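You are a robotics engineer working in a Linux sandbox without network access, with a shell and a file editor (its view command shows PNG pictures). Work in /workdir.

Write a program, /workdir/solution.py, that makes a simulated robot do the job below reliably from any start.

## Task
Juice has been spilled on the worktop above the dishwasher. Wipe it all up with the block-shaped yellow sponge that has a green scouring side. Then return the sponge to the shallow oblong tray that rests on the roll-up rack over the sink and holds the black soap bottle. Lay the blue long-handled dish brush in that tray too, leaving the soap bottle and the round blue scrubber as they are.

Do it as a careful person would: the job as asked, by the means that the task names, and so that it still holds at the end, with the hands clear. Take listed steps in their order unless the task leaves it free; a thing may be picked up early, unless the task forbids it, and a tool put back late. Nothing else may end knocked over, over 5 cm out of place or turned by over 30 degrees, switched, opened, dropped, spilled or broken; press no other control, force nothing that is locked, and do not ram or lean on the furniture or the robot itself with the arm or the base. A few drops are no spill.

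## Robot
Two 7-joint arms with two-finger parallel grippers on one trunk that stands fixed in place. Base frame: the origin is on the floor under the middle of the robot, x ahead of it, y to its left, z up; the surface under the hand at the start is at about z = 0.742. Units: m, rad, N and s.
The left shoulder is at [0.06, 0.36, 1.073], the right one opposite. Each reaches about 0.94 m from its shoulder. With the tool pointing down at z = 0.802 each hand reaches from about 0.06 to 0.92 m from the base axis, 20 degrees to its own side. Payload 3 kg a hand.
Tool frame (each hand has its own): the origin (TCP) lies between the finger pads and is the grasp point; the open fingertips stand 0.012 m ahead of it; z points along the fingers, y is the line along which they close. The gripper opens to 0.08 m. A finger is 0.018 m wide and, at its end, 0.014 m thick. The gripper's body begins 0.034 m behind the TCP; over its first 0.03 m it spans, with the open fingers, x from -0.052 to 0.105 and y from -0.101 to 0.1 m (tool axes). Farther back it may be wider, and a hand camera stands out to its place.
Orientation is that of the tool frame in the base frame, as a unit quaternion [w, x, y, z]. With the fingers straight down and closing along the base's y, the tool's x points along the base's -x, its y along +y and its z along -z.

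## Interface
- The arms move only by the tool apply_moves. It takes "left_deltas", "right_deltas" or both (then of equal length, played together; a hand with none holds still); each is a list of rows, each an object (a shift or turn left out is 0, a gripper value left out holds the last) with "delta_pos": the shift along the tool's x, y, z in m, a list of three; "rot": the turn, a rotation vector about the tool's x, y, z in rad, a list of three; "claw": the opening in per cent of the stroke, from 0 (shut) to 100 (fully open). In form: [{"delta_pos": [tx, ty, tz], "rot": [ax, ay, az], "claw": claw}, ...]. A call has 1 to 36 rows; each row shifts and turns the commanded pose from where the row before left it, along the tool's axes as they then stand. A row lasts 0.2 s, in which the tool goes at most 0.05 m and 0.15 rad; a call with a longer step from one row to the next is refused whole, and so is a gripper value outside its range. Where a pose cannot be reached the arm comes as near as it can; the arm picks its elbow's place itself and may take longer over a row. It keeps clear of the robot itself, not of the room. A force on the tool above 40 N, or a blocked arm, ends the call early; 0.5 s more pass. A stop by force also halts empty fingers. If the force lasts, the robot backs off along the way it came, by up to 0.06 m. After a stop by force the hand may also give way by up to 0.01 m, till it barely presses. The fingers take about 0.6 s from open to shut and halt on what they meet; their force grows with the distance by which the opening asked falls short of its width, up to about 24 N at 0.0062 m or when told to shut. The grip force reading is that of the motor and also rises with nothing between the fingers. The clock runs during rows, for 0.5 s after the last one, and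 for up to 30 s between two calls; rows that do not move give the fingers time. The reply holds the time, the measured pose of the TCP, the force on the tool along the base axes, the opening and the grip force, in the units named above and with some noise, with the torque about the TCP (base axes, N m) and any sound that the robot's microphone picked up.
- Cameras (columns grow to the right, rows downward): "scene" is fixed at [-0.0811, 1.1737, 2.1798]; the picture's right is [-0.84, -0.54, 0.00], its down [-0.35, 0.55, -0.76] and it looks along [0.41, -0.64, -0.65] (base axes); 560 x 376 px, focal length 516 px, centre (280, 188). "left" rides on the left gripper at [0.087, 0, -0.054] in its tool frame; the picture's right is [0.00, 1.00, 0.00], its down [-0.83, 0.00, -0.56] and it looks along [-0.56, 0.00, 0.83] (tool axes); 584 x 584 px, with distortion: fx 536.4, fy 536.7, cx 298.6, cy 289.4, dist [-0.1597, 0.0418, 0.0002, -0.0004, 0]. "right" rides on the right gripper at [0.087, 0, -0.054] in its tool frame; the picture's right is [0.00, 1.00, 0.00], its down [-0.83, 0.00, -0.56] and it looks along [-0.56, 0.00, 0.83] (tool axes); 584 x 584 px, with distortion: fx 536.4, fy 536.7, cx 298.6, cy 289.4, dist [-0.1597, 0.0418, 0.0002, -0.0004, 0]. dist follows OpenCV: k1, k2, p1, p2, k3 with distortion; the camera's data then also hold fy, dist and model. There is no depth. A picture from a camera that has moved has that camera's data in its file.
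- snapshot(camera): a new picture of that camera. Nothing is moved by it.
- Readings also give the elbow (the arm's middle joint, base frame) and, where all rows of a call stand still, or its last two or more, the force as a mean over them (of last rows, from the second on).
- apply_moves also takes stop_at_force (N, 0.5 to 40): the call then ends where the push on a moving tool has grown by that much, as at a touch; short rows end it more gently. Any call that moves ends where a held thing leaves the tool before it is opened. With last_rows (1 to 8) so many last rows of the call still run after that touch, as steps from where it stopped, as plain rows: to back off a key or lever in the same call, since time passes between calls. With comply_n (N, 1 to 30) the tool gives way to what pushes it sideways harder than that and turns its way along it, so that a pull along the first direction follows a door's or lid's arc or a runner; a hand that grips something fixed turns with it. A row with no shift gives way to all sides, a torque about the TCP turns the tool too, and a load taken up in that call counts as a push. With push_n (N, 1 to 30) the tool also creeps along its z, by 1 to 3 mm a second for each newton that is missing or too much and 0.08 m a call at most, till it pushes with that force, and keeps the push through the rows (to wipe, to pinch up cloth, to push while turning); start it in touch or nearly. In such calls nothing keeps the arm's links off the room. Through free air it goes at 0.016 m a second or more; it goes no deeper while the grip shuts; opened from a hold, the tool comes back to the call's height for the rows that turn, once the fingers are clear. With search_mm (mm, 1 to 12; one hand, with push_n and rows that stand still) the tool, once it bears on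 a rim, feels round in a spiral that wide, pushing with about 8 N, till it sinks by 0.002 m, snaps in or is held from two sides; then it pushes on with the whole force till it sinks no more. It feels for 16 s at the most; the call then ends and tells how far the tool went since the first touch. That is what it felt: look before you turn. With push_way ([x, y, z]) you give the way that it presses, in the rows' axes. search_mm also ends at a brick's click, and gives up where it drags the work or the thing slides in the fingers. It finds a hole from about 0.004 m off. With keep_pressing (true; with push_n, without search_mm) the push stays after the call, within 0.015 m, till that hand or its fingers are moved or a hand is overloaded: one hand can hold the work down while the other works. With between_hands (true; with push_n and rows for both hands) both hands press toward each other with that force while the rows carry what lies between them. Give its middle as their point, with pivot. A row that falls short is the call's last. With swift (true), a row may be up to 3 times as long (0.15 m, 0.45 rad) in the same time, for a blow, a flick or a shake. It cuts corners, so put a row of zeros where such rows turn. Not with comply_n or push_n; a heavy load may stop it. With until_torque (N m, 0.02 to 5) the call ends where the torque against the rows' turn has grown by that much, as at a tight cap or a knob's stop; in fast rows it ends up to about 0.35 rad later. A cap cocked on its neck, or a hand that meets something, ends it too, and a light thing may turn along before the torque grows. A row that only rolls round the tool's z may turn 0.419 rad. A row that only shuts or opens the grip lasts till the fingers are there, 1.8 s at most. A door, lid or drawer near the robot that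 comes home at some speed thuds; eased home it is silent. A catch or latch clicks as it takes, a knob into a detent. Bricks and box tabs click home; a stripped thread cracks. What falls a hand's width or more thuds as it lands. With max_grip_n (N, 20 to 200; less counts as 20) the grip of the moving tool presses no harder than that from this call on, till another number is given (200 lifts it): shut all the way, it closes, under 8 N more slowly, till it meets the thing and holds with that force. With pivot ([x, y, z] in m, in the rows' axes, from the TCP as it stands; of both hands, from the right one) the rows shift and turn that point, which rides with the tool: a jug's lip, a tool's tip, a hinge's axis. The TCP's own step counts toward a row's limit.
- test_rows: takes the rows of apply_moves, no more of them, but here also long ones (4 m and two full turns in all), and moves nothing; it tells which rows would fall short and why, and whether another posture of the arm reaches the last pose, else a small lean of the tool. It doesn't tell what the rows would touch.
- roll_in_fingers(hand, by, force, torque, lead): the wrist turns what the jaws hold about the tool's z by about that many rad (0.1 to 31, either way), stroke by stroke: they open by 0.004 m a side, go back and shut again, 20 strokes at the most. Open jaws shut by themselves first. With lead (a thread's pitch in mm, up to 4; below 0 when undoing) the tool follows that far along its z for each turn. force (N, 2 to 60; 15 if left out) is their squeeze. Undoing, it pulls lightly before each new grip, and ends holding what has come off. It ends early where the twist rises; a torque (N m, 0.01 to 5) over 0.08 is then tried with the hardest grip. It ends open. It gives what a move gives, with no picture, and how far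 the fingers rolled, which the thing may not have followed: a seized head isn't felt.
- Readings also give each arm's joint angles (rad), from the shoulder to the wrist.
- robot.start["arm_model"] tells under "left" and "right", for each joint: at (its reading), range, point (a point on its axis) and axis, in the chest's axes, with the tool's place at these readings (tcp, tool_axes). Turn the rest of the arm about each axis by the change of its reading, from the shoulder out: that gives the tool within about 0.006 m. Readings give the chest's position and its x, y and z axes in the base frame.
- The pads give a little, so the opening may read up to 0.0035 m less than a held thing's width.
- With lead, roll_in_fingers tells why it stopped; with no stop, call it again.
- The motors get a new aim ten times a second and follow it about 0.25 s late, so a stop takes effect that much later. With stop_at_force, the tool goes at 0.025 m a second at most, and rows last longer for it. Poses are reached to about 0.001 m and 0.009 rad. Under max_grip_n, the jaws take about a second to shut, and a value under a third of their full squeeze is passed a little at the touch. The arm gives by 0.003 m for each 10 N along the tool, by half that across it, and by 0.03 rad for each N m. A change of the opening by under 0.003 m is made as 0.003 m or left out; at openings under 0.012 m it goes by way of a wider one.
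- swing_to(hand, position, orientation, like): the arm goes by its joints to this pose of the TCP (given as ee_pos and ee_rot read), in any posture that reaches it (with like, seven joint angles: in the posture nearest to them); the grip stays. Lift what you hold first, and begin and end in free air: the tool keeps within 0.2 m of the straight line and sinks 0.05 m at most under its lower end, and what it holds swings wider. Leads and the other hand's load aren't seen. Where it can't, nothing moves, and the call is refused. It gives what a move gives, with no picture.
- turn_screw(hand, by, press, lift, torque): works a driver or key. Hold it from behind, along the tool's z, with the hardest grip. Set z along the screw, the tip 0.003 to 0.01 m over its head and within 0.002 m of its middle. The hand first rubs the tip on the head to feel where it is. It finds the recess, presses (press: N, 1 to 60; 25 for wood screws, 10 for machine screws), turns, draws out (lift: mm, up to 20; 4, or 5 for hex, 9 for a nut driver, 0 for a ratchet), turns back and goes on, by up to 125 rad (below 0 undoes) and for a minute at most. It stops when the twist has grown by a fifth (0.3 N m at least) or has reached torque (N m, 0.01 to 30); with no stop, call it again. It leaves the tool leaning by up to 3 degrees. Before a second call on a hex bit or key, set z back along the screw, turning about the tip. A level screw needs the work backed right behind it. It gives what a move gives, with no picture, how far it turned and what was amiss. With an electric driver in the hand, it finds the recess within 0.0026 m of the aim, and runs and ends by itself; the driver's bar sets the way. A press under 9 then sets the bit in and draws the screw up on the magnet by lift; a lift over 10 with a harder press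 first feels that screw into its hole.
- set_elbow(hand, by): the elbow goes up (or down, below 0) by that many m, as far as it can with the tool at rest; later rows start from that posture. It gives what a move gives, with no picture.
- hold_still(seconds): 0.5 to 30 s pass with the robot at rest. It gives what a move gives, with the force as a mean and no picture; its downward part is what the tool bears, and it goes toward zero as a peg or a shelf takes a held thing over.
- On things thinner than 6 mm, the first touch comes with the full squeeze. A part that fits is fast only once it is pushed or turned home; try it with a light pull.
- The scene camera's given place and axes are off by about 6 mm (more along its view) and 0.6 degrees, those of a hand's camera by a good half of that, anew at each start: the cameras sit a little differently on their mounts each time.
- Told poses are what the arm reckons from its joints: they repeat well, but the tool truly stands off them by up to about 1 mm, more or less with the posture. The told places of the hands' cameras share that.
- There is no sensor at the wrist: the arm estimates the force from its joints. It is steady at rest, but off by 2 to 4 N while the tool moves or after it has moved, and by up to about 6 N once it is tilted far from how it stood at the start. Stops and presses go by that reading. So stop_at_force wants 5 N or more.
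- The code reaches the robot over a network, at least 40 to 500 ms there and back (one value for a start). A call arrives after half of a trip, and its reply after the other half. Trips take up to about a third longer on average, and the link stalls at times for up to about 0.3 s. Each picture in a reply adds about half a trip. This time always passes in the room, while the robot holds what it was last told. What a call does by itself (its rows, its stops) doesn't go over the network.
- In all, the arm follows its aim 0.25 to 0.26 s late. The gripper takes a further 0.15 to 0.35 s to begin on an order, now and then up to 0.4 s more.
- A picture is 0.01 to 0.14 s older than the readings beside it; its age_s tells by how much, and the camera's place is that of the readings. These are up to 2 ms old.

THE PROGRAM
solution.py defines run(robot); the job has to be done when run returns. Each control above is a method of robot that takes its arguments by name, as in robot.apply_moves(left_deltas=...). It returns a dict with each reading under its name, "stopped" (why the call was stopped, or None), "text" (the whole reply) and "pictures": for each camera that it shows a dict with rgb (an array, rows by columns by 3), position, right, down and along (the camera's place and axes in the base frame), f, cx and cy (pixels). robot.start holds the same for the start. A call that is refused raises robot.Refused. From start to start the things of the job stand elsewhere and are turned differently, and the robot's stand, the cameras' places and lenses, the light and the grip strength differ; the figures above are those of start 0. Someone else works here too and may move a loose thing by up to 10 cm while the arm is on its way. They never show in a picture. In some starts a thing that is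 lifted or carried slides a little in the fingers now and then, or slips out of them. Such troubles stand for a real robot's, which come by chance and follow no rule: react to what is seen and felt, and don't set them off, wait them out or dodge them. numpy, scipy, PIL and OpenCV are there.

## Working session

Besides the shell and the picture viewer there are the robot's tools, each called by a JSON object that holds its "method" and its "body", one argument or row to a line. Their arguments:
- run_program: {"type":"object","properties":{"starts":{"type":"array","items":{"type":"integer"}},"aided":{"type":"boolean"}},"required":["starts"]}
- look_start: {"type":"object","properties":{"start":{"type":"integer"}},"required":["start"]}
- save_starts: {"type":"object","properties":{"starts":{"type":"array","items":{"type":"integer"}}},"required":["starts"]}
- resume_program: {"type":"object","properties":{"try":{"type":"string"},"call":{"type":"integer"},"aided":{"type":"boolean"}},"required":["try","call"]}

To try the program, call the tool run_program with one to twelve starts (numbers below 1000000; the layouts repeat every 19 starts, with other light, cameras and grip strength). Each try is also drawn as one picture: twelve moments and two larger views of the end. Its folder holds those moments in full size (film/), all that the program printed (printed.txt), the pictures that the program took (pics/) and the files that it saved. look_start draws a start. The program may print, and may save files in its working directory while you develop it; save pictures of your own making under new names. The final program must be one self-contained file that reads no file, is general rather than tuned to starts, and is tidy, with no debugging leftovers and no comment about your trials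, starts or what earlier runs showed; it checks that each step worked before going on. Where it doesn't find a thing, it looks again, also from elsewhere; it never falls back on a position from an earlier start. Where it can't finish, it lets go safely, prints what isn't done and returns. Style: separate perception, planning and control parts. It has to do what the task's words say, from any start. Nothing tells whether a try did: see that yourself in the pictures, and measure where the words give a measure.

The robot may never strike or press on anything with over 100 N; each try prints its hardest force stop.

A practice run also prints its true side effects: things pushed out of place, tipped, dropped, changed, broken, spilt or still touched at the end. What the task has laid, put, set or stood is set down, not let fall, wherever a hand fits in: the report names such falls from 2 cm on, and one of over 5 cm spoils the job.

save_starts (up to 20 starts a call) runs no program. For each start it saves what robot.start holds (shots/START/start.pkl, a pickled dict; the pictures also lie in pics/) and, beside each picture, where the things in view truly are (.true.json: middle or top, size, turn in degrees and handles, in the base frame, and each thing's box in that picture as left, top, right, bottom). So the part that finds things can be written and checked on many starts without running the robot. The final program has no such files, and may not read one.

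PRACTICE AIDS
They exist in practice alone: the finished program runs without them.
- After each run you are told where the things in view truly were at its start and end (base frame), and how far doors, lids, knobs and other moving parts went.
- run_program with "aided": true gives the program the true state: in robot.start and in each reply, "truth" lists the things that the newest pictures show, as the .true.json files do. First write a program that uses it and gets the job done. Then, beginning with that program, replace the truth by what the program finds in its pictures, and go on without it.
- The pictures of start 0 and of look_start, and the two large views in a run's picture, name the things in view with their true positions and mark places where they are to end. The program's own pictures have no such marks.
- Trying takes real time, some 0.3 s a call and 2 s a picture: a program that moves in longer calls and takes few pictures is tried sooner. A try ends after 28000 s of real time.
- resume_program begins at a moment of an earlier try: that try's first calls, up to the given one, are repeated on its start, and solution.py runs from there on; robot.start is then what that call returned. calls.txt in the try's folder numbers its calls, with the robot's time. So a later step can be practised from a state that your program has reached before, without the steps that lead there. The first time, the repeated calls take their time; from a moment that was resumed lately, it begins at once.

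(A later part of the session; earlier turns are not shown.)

```bash
cd /workdir; mkdir -p dev out; cat > dev/sheet.py <<'E'
import pickle,json,numpy as np,cv2,sys
def load(s): return pickle.load(open(f'/workdir/shots/{s}/start.pkl','rb'))
def truth(s): return json.load(open(f'/workdir/shots/{s}/pics/000_scene.true.json'))['things']
if __name__=='__main__':
    for cam in ['scene','left','right']:
        ims=[]
        for s in range(19):
            im=load(s)['pictures'][cam]['rgb'].copy()
            if cam!='scene': im=cv2.resize(im,(380,380),interpolation=cv2.INTER_AREA)
            cv2.putText(im,str(s),(5,25),0,0.8,(255,0,0),2)
            ims.append(im)
        ims.append(ims[0]*0)
        if cam=='scene':
            for k in range(2):
                sub=ims[k*10:(k+1)*10]+[ims[0]*0]*2
                cv2.imwrite(f'out/sheet_{cam}{k}.png',np.vstack([np.hstack(sub[i*3:i*3+3]) for i in range(4)])[...,::-1])
        else:
            cv2.imwrite(f'out/sheet_{cam}.png',np.vstack([np.hstack(ims[i*5:i*5+5]) for i in range(4)])[...,::-1])
    for s in range(19):
        d=load(s); t=truth(s)
        print(s,'L',d['left_ee_pos'],'R',d['right_ee_pos'],d['chest position'],d['pictures']['scene']['position'])
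        for x in t:
            if x['name']!='rack rod': print('    ',{k:v for k,v in x.items() if k not in('box','moves','axis','shut_open','now')})
        print('    rods',sorted([x['centre'] for x in t if x['name']=='rack rod'],key=lambda c:c[1])[::5])
E
python3 dev/sheet.py
```

```text
0 L [0.6181, 0.3132, 1.1778] R [0.6139, -0.1258, 1.2078] [-0.0, 0.0, 1.0729] [-0.0811  1.1737  2.1798]
     {'name': 'sponge', 'centre': [0.58, 0.35, 0.929], 'corners': [[0.611, 0.3, 0.939], [0.607, 0.402, 0.939], [0.549, 0.4, 0.939], [0.553, 0.298, 0.939]], 'top_z': 0.943}
     {'name': 'dish brush', 'centre': [0.769, 0.334, 0.94], 'size': [0.216, 0.054, 0.064], 'yaw': -159.0, 'tilt': 6, 'foot_top_z': [0.896, 0.984]}
     {'name': 'scrubber grip', 'centre': [0.778, -0.138, 1.0], 'size': [0.108, 0.108, 0.056], 'yaw': -78.0, 'tilt': 0, 'foot_top_z': [0.972, 1.028]}
     {'name': 'soap pump', 'centre': [0.892, -0.166, 1.147], 'handles': [[0.892, -0.16, 1.156]]}
     {'name': 'pot scrubber', 'centre': [0.778, -0.138, 0.953], 'corners': [[0.815, -0.174, 0.939], [0.814, -0.101, 0.94], [0.741, -0.102, 0.94], [0.742, -0.175, 0.939]], 'top_z': 0.972}
    rods [[0.703, -0.197, 0.925], [0.703, -0.122, 0.925], [0.703, -0.046, 0.925]]
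1 L [0.6032, 0.2546, 1.1527] R [0.6155, -0.2214, 1.1806] [0.0, -0.0001, 1.073] [0.1986 0.6931 1.613 ]
     {'name': 'sponge', 'centre': [0.58, 0.3, 0.929], 'corners': [[0.611, 0.25, 0.939], [0.607, 0.352, 0.939], [0.549, 0.35, 0.939], [0.553, 0.248, 0.939]], 'top_z': 0.943}
     {'name': 'sponge tray', 'top': [0.757, -0.203, 0.932], 'size': [0.15, 0.34], 'yaw': -90.0}
     {'name': 'dish brush', 'centre': [0.84, 0.295, 0.94], 'size': [0.216, 0.054, 0.064], 'yaw': -139.0, 'tilt': 6, 'foot_top_z': [0.896, 0.984]}
     {'name': 'scrubber grip', 'centre': [0.778, -0.188, 1.0], 'size': [0.108, 0.108, 0.056], 'yaw': -78.0, 'tilt': 0, 'foot_top_z': [0.972, 1.028]}
     {'name': 'pot scrubber', 'centre': [0.778, -0.188, 0.953], 'corners': [[0.815, -0.224, 0.939], [0.814, -0.151, 0.94], [0.741, -0.152, 0.94], [0.742, -0.225, 0.939]], 'top_z': 0.972}
    rods [[0.703, -0.293, 0.925], [0.703, -0.217, 0.925], [0.703, -0.142, 0.925]]
2 L [0.4844, 0.3414, 1.2601] R [0.5596, -0.1276, 1.1849] [0.0, -0.0002, 1.073] [0.793  0.9306 1.6844]
     {'name': 'sponge', 'centre': [0.53, 0.4, 0.929], 'corners': [[0.561, 0.35, 0.939], [0.557, 0.452, 0.939], [0.499, 0.45, 0.939], [0.503, 0.348, 0.939]], 'top_z': 0.943}
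     {'name': 'sponge tray', 'top': [0.707, -0.103, 0.932], 'size': [0.15, 0.34], 'yaw': -90.0}
     {'name': 'dish brush', 'centre': [0.637, 0.463, 0.94], 'size': [0.216, 0.054, 0.064], 'yaw': -87.0, 'tilt': 6, 'foot_top_z': [0.896, 0.984]}
     {'name': 'scrubber grip', 'centre': [0.728, -0.088, 1.0], 'size': [0.108, 0.108, 0.056], 'yaw': -78.0, 'tilt': 0, 'foot_top_z': [0.972, 1.028]}
     {'name': 'soap pump', 'centre': [0.842, -0.116, 1.147], 'handles': [[0.842, -0.11, 1.156]]}
    rods [[0.653, -0.193, 0.925], [0.653, -0.117, 0.925], [0.653, -0.042, 0.925]]
3 L [0.6027, 0.2845, 1.2401] R [0.4954, -0.1971, 1.2228] [0.0, -0.0001, 1.0731] [ 0.6816 -0.5716  1.7996]
     {'name': 'sponge', 'centre': [0.58, 0.3, 0.929], 'corners': [[0.611, 0.25, 0.939], [0.607, 0.352, 0.939], [0.549, 0.35, 0.939], [0.553, 0.248, 0.939]], 'top_z': 0.943}
     {'name': 'sponge tray', 'top': [0.757, -0.203, 0.932], 'size': [0.15, 0.34], 'yaw': -90.0}
     {'name': 'dish brush', 'centre': [0.721, 0.193, 0.94], 'size': [0.216, 0.054, 0.064], 'yaw': 108.0, 'tilt': 6, 'foot_top_z': [0.896, 0.984]}
     {'name': 'scrubber grip', 'centre': [0.778, -0.188, 1.0], 'size': [0.108, 0.108, 0.056], 'yaw': -78.0, 'tilt': 0, 'foot_top_z': [0.972, 1.028]}
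    rods [[0.703, -0.277, 0.925], [0.703, -0.202, 0.925], [0.703, -0.126, 0.925]]
4 L [0.4371, 0.2944, 1.2399] R [0.6115, -0.1492, 1.175] [-0.0, 0.0001, 1.073] [0.6412 0.7384 1.7567]
     {'name': 'sponge', 'centre': [0.53, 0.4, 0.929], 'corners': [[0.561, 0.35, 0.939], [0.557, 0.452, 0.939], [0.499, 0.45, 0.939], [0.503, 0.348, 0.939]], 'top_z': 0.943}
     {'name': 'dish brush', 'centre': [0.681, 0.113, 0.94], 'size': [0.216, 0.054, 0.064], 'yaw': 130.0, 'tilt': 6, 'foot_top_z': [0.896, 0.984]}
     {'name': 'scrubber grip', 'centre': [0.728, -0.088, 1.0], 'size': [0.108, 0.108, 0.056], 'yaw': -78.0, 'tilt': 0, 'foot_top_z': [0.972, 1.028]}
     {'name': 'soap pump', 'centre': [0.842, -0.116, 1.147], 'handles': [[0.842, -0.11, 1.156]]}
     {'name': 'pot scrubber', 'centre': [0.728, -0.088, 0.953], 'corners': [[0.765, -0.124, 0.939], [0.764, -0.051, 0.94], [0.691, -0.052, 0.94], [0.692, -0.125, 0.939]], 'top_z': 0.972}
     {'name': 'sponge tray', 'centre': [0.707, -0.103, 0.938], 'size': [0.182, 0.37, 0.019], 'yaw': -88.0, 'tilt': 0, 'foot_top_z': [0.928, 0.947]}
     {'name': 'pull-down spray head', 'centre': [0.691, -0.406, 1.174], 'handles': [[0.691, -0.406, 1.17]]}
    rods [[0.653, -0.193, 0.925], [0.653, -0.117, 0.925]]
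5 L [0.5922, 0.3628, 1.2533] R [0.5039, -0.1232, 1.2586] [-0.0001, -0.0001, 1.0732] [ 0.3753 -0.6599  1.6313]
     {'name': 'sponge', 'centre': [0.53, 0.35, 0.929], 'corners': [[0.561, 0.3, 0.939], [0.557, 0.402, 0.939], [0.499, 0.4, 0.939], [0.503, 0.298, 0.939]], 'top_z': 0.943}
     {'name': 'sponge tray', 'top': [0.707, -0.153, 0.932], 'size': [0.15, 0.34], 'yaw': -90.0}
     {'name': 'dish brush', 'centre': [0.713, 0.136, 0.94], 'size': [0.216, 0.054, 0.064], 'yaw': 121.0, 'tilt': 6, 'foot_top_z': [0.896, 0.984]}
     {'name': 'scrubber grip', 'centre': [0.728, -0.138, 1.0], 'size': [0.108, 0.108, 0.056], 'yaw': -78.0, 'tilt': 0, 'foot_top_z': [0.972, 1.028]}
     {'name': 'paper towel roll', 'centre': [0.816, 0.562, 1.062], 'size': [0.147, 0.143, 0.281], 'yaw': -90.0, 'tilt': 0, 'foot_top_z': [0.922, 1.203]}
     {'name': 'soap pump', 'centre': [0.842, -0.166, 1.147], 'handles': [[0.842, -0.16, 1.156]]}
    rods [[0.653, -0.197, 0.925], [0.653, -0.122, 0.925]]
6 L [0.4977, 0.1977, 1.1449] R [0.6016, -0.2116, 1.1197] [-0.0001, -0.0002, 1.0731] [0.6481 0.6929 1.6983]
     {'name': 'sponge', 'centre': [0.73, 0.35, 0.929], 'corners': [[0.761, 0.3, 0.939], [0.757, 0.402, 0.939], [0.699, 0.4, 0.939], [0.703, 0.298, 0.939]], 'top_z': 0.943}
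     {'name': 'sponge tray', 'top': [0.907, -0.153, 0.932], 'size': [0.15, 0.34], 'yaw': -90.0}
     {'name': 'dish brush', 'centre': [0.99, 0.18, 0.94], 'size': [0.216, 0.054, 0.064], 'yaw': 173.0, 'tilt': 6, 'foot_top_z': [0.896, 0.984]}
     {'name': 'dishwasher start button', 'centre': [0.496, 0.038, 0.866], 'handles': [[0.496, 0.038, 0.868]]}
     {'name': 'roll-up drying rack', 'centre': [0.853, -0.288, 0.924], 'size': [0.073, 0.513, 0.009], 'yaw': -90.0, 'tilt': 0, 'foot_top_z': [0.92, 0.929]}
    rods [[0.853, -0.243, 0.925], [0.853, -0.167, 0.925], [0.853, -0.092, 0.925]]
7 L [0.5379, 0.2855, 1.123] R [0.5962, -0.2084, 1.1703] [0.0, 0.0002, 1.0729] [0.8035 0.7725 1.5767]
     {'name': 'sponge', 'centre': [0.58, 0.3, 0.929], 'corners': [[0.611, 0.25, 0.939], [0.607, 0.352, 0.939], [0.549, 0.35, 0.939], [0.553, 0.248, 0.939]], 'top_z': 0.943}
     {'name': 'sponge tray', 'top': [0.757, -0.203, 0.932], 'size': [0.15, 0.34], 'yaw': -90.0}
     {'name': 'dish brush', 'centre': [0.755, 0.291, 0.94], 'size': [0.216, 0.054, 0.064], 'yaw': -12.0, 'tilt': 6, 'foot_top_z': [0.896, 0.984]}
     {'name': 'scrubber grip', 'centre': [0.778, -0.188, 1.0], 'size': [0.108, 0.108, 0.056], 'yaw': -78.0, 'tilt': 0, 'foot_top_z': [0.972, 1.028]}
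    rods [[0.703, -0.293, 0.925], [0.703, -0.217, 0.925], [0.703, -0.142, 0.925]]
8 L [0.5104, 0.3303, 1.1593] R [0.4952, -0.1663, 1.2244] [0.0, -0.0, 1.073] [0.7946 0.8966 1.6034]
     {'name': 'sponge', 'centre': [0.58, 0.35, 0.929], 'corners': [[0.611, 0.3, 0.939], [0.607, 0.402, 0.939], [0.549, 0.4, 0.939], [0.553, 0.298, 0.939]], 'top_z': 0.943}
     {'name': 'sponge tray', 'top': [0.757, -0.153, 0.932], 'size': [0.15, 0.34], 'yaw': -90.0}
     {'name': 'dish brush', 'centre': [0.759, 0.382, 0.94], 'size': [0.216, 0.054, 0.064], 'yaw': -150.0, 'tilt': 6, 'foot_top_z': [0.896, 0.984]}
     {'name': 'scrubber grip', 'centre': [0.778, -0.138, 1.0], 'size': [0.108, 0.108, 0.056], 'yaw': -78.0, 'tilt': 0, 'foot_top_z': [0.972, 1.028]}
    rods [[0.703, -0.243, 0.925], [0.703, -0.167, 0.925], [0.703, -0.092, 0.925]]
9 L [0.5463, 0.184, 1.1982] R [0.5359, -0.2667, 1.1864] [-0.0, -0.0001, 1.073] [0.2428 0.7217 1.506 ]
     {'name': 'sponge', 'centre': [0.58, 0.3, 0.929], 'corners': [[0.611, 0.25, 0.939], [0.607, 0.352, 0.939], [0.549, 0.35, 0.939], [0.553, 0.248, 0.939]], 'top_z': 0.943}
     {'name': 'sponge tray', 'top': [0.757, -0.203, 0.932], 'size': [0.15, 0.34], 'yaw': -90.0}
     {'name': 'dish brush', 'centre': [0.803, 0.223, 0.94], 'size': [0.216, 0.054, 0.064], 'yaw': -157.0, 'tilt': 6, 'foot_top_z': [0.896, 0.984]}
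     {'name': 'pull-down spray head', 'centre': [0.742, -0.506, 1.174], 'handles': [[0.741, -0.506, 1.17]]}
     {'name': 'roll-up drying rack', 'centre': [0.703, -0.338, 0.924], 'size': [0.073, 0.513, 0.009], 'yaw': -90.0, 'tilt': 0, 'foot_top_z': [0.92, 0.929]}
     {'name': 'scrubber grip', 'centre': [0.778, -0.188, 1.0], 'size': [0.108, 0.108, 0.056], 'yaw': -78.0, 'tilt': 0, 'foot_top_z': [0.972, 1.028]}
    rods [[0.703, -0.293, 0.925], [0.703, -0.217, 0.925]]
10 L [0.5403, 0.2763, 1.1829] R [0.6257, -0.2563, 1.2131] [0.0, -0.0001, 1.073] [0.0981 0.7257 1.5436]
     {'name': 'sponge', 'centre': [0.48, 0.35, 0.929], 'corners': [[0.511, 0.3, 0.939], [0.507, 0.402, 0.939], [0.449, 0.4, 0.939], [0.453, 0.298, 0.939]], 'top_z': 0.943}
     {'name': 'dish brush', 'centre': [0.672, 0.134, 0.94], 'size': [0.216, 0.054, 0.064], 'yaw': -123.0, 'tilt': 6, 'foot_top_z': [0.896, 0.984]}
     {'name': 'soap pump', 'centre': [0.792, -0.166, 1.147], 'handles': [[0.792, -0.16, 1.156]]}
     {'name': 'pull-down spray head', 'centre': [0.641, -0.456, 1.174], 'handles': [[0.641, -0.456, 1.17]]}
     {'name': 'tap spout', 'centre': [0.763, -0.456, 1.251], 'handles': [[0.712, -0.456, 1.326]], 'pivot': [0.828, -0.456, 1.062]}
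     {'name': 'scrubber grip', 'centre': [0.678, -0.138, 1.0], 'size': [0.108, 0.108, 0.056], 'yaw': -78.0, 'tilt': 0, 'foot_top_z': [0.972, 1.028]}
     {'name': 'dish soap bottle', 'centre': [0.792, -0.16, 1.027], 'size': [0.076, 0.061, 0.191], 'yaw': -90.0, 'tilt': 0, 'foot_top_z': [0.931, 1.122]}
     {'name': 'roll-up drying rack', 'centre': [0.603, -0.288, 0.924], 'size': [0.073, 0.513, 0.009], 'yaw': -90.0, 'tilt': 0, 'foot_top_z': [0.92, 0.929]}
     {'name': 'pot scrubber', 'centre': [0.678, -0.138, 0.953], 'corners': [[0.715, -0.174, 0.939], [0.714, -0.101, 0.94], [0.641, -0.102, 0.94], [0.642, -0.175, 0.939]], 'top_z': 0.972}
     {'name': 'sponge tray', 'centre': [0.657, -0.153, 0.938], 'size': [0.182, 0.37, 0.019], 'yaw': -88.0, 'tilt': 0, 'foot_top_z': [0.928, 0.947]}
    rods [[0.603, -0.243, 0.925], [0.603, -0.167, 0.925]]
11 L [0.5908, 0.2268, 1.1525] R [0.6077, -0.2681, 1.176] [0.0, 0.0, 1.073] [0.9966 0.7702 1.5247]
     {'name': 'sponge', 'centre': [0.73, 0.35, 0.929], 'corners': [[0.761, 0.3, 0.939], [0.757, 0.402, 0.939], [0.699, 0.4, 0.939], [0.703, 0.298, 0.939]], 'top_z': 0.943}
     {'name': 'sponge tray', 'top': [0.907, -0.153, 0.932], 'size': [0.15, 0.34], 'yaw': -90.0}
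     {'name': 'dish brush', 'centre': [0.873, 0.206, 0.94], 'size': [0.216, 0.054, 0.064], 'yaw': -43.0, 'tilt': 6, 'foot_top_z': [0.896, 0.984]}
     {'name': 'pull-down spray head', 'centre': [0.892, -0.456, 1.174], 'handles': [[0.891, -0.456, 1.17]]}
     {'name': 'roll-up drying rack', 'centre': [0.853, -0.288, 0.924], 'size': [0.073, 0.513, 0.009], 'yaw': -90.0, 'tilt': 0, 'foot_top_z': [0.92, 0.929]}
    rods [[0.853, -0.243, 0.925], [0.853, -0.167, 0.925], [0.853, -0.092, 0.925]]
12 L [0.5015, 0.1585, 1.1817] R [0.4674, -0.2265, 1.1718] [0.0003, -0.0001, 1.073] [ 0.8793 -0.6445  1.6315]
     {'name': 'sponge', 'centre': [0.58, 0.3, 0.929], 'corners': [[0.611, 0.25, 0.939], [0.607, 0.352, 0.939], [0.549, 0.35, 0.939], [0.553, 0.248, 0.939]], 'top_z': 0.943}
     {'name': 'sponge tray', 'top': [0.757, -0.203, 0.932], 'size': [0.15, 0.34], 'yaw': -90.0}
     {'name': 'dish brush', 'centre': [0.742, 0.011, 0.94], 'size': [0.216, 0.054, 0.064], 'yaw': -36.0, 'tilt': 6, 'foot_top_z': [0.896, 0.984]}
    rods [[0.703, -0.293, 0.925], [0.703, -0.217, 0.925], [0.703, -0.142, 0.925]]
13 L [0.5154, 0.2194, 1.2094] R [0.6621, -0.1888, 1.1895] [0.0, -0.0001, 1.0731] [0.7517 0.6665 1.7084]
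     {'name': 'sponge', 'centre': [0.48, 0.3, 0.929], 'corners': [[0.511, 0.25, 0.939], [0.507, 0.352, 0.939], [0.449, 0.35, 0.939], [0.453, 0.248, 0.939]], 'top_z': 0.943}
     {'name': 'dish brush', 'centre': [0.681, 0.233, 0.94], 'size': [0.216, 0.054, 0.064], 'yaw': -140.0, 'tilt': 6, 'foot_top_z': [0.896, 0.984]}
     {'name': 'soap pump', 'centre': [0.792, -0.216, 1.147], 'handles': [[0.792, -0.21, 1.156]]}
     {'name': 'scrubber grip', 'centre': [0.678, -0.188, 1.0], 'size': [0.108, 0.108, 0.056], 'yaw': -78.0, 'tilt': 0, 'foot_top_z': [0.972, 1.028]}
     {'name': 'dish soap bottle', 'centre': [0.792, -0.21, 1.027], 'size': [0.076, 0.061, 0.191], 'yaw': -90.0, 'tilt': 0, 'foot_top_z': [0.931, 1.122]}
     {'name': 'pot scrubber', 'centre': [0.678, -0.188, 0.953], 'corners': [[0.715, -0.224, 0.939], [0.714, -0.151, 0.94], [0.641, -0.152, 0.94], [0.642, -0.225, 0.939]], 'top_z': 0.972}
     {'name': 'sponge tray', 'centre': [0.657, -0.203, 0.938], 'size': [0.182, 0.37, 0.019], 'yaw': -88.0, 'tilt': 0, 'foot_top_z': [0.928, 0.947]}
    rods [[0.603, -0.247, 0.925], [0.603, -0.172, 0.925]]
14 L [0.6346, 0.2647, 1.2487] R [0.5398, -0.2509, 1.2217] [0.0, -0.0002, 1.0731] [ 0.7032 -0.7377  2.1075]
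     {'name': 'sponge', 'centre': [0.53, 0.3, 0.929], 'corners': [[0.561, 0.25, 0.939], [0.557, 0.352, 0.939], [0.499, 0.35, 0.939], [0.503, 0.248, 0.939]], 'top_z': 0.943}
     {'name': 'sponge tray', 'top': [0.707, -0.203, 0.932], 'size': [0.15, 0.34], 'yaw': -90.0}
     {'name': 'dish brush', 'centre': [0.593, 0.028, 0.94], 'size': [0.216, 0.054, 0.064], 'yaw': 74.0, 'tilt': 6, 'foot_top_z': [0.896, 0.984]}
     {'name': 'scrubber grip', 'centre': [0.728, -0.188, 1.0], 'size': [0.108, 0.108, 0.056], 'yaw': -78.0, 'tilt': 0, 'foot_top_z': [0.972, 1.028]}
     {'name': 'soap pump', 'centre': [0.842, -0.216, 1.147], 'handles': [[0.842, -0.21, 1.156]]}
     {'name': 'roll-up drying rack', 'centre': [0.653, -0.338, 0.924], 'size': [0.073, 0.513, 0.009], 'yaw': -90.0, 'tilt': 0, 'foot_top_z': [0.92, 0.929]}
    rods [[0.653, -0.293, 0.925], [0.653, -0.217, 0.925]]
15 L [0.4944, 0.2517, 1.1641] R [0.5569, -0.2425, 1.1559] [-0.0001, -0.0002, 1.0729] [ 0.8386 -0.7076  1.5363]
     {'name': 'sponge', 'centre': [0.73, 0.35, 0.929], 'corners': [[0.761, 0.3, 0.939], [0.757, 0.402, 0.939], [0.699, 0.4, 0.939], [0.703, 0.298, 0.939]], 'top_z': 0.943}
     {'name': 'sponge tray', 'top': [0.907, -0.153, 0.932], 'size': [0.15, 0.34], 'yaw': -90.0}
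     {'name': 'dish brush', 'centre': [0.98, 0.217, 0.94], 'size': [0.216, 0.054, 0.064], 'yaw': 168.0, 'tilt': 6, 'foot_top_z': [0.896, 0.984]}
     {'name': 'dishwasher start button', 'centre': [0.496, 0.038, 0.866], 'handles': [[0.496, 0.038, 0.868]]}
     {'name': 'roll-up drying rack', 'centre': [0.853, -0.288, 0.924], 'size': [0.073, 0.513, 0.009], 'yaw': -90.0, 'tilt': 0, 'foot_top_z': [0.92, 0.929]}
     {'name': 'pull-down spray head', 'centre': [0.891, -0.456, 1.174], 'handles': [[0.891, -0.456, 1.17]]}
    rods [[0.853, -0.243, 0.925], [0.853, -0.167, 0.925]]
16 L [0.6197, 0.2657, 1.2418] R [0.5407, -0.1864, 1.2277] [0.0001, -0.0001, 1.073] [0.4438 0.7764 1.5749]
     {'name': 'sponge', 'centre': [0.58, 0.3, 0.929], 'corners': [[0.611, 0.25, 0.939], [0.607, 0.352, 0.939], [0.549, 0.35, 0.939], [0.553, 0.248, 0.939]], 'top_z': 0.943}
     {'name': 'sponge tray', 'top': [0.757, -0.203, 0.932], 'size': [0.15, 0.34], 'yaw': -90.0}
     {'name': 'dish brush', 'centre': [0.699, 0.094, 0.94], 'size': [0.216, 0.054, 0.064], 'yaw': -138.0, 'tilt': 6, 'foot_top_z': [0.896, 0.984]}
     {'name': 'scrubber grip', 'centre': [0.778, -0.188, 1.0], 'size': [0.108, 0.108, 0.056], 'yaw': -78.0, 'tilt': 0, 'foot_top_z': [0.972, 1.028]}
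    rods [[0.703, -0.262, 0.925], [0.703, -0.187, 0.925], [0.703, -0.111, 0.925]]
17 L [0.51, 0.2806, 1.1643] R [0.4874, -0.1726, 1.148] [-0.0, 0.0001, 1.0731] [0.7396 0.7449 1.5716]
     {'name': 'sponge', 'centre': [0.58, 0.3, 0.929], 'corners': [[0.611, 0.25, 0.939], [0.607, 0.352, 0.939], [0.549, 0.35, 0.939], [0.553, 0.248, 0.939]], 'top_z': 0.943}
     {'name': 'sponge tray', 'top': [0.757, -0.203, 0.932], 'size': [0.15, 0.34], 'yaw': -90.0}
     {'name': 'dish brush', 'centre': [0.839, -0.007, 0.94], 'size': [0.216, 0.054, 0.064], 'yaw': 163.0, 'tilt': 6, 'foot_top_z': [0.896, 0.984]}
    rods [[0.703, -0.277, 0.925], [0.703, -0.202, 0.925], [0.703, -0.126, 0.925]]
18 L [0.5783, 0.2819, 1.2596] R [0.5882, -0.1335, 1.1978] [-0.0, 0.0001, 1.073] [0.2153 0.6006 1.7886]
     {'name': 'sponge', 'centre': [0.58, 0.3, 0.929], 'corners': [[0.611, 0.25, 0.939], [0.607, 0.352, 0.939], [0.549, 0.35, 0.939], [0.553, 0.248, 0.939]], 'top_z': 0.943}
     {'name': 'sponge tray', 'top': [0.757, -0.203, 0.932], 'size': [0.15, 0.34], 'yaw': -90.0}
     {'name': 'dish brush', 'centre': [0.714, 0.303, 0.94], 'size': [0.216, 0.054, 0.064], 'yaw': -93.0, 'tilt': 6, 'foot_top_z': [0.896, 0.984]}
     {'name': 'scrubber grip', 'centre': [0.778, -0.188, 1.0], 'size': [0.108, 0.108, 0.056], 'yaw': -78.0, 'tilt': 0, 'foot_top_z': [0.972, 1.028]}
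     {'name': 'pot scrubber', 'centre': [0.778, -0.188, 0.953], 'corners': [[0.815, -0.224, 0.939], [0.814, -0.151, 0.94], [0.741, -0.152, 0.94], [0.742, -0.225, 0.939]], 'top_z': 0.972}
    rods [[0.703, -0.247, 0.925], [0.703, -0.172, 0.925], [0.703, -0.096, 0.925]]
```

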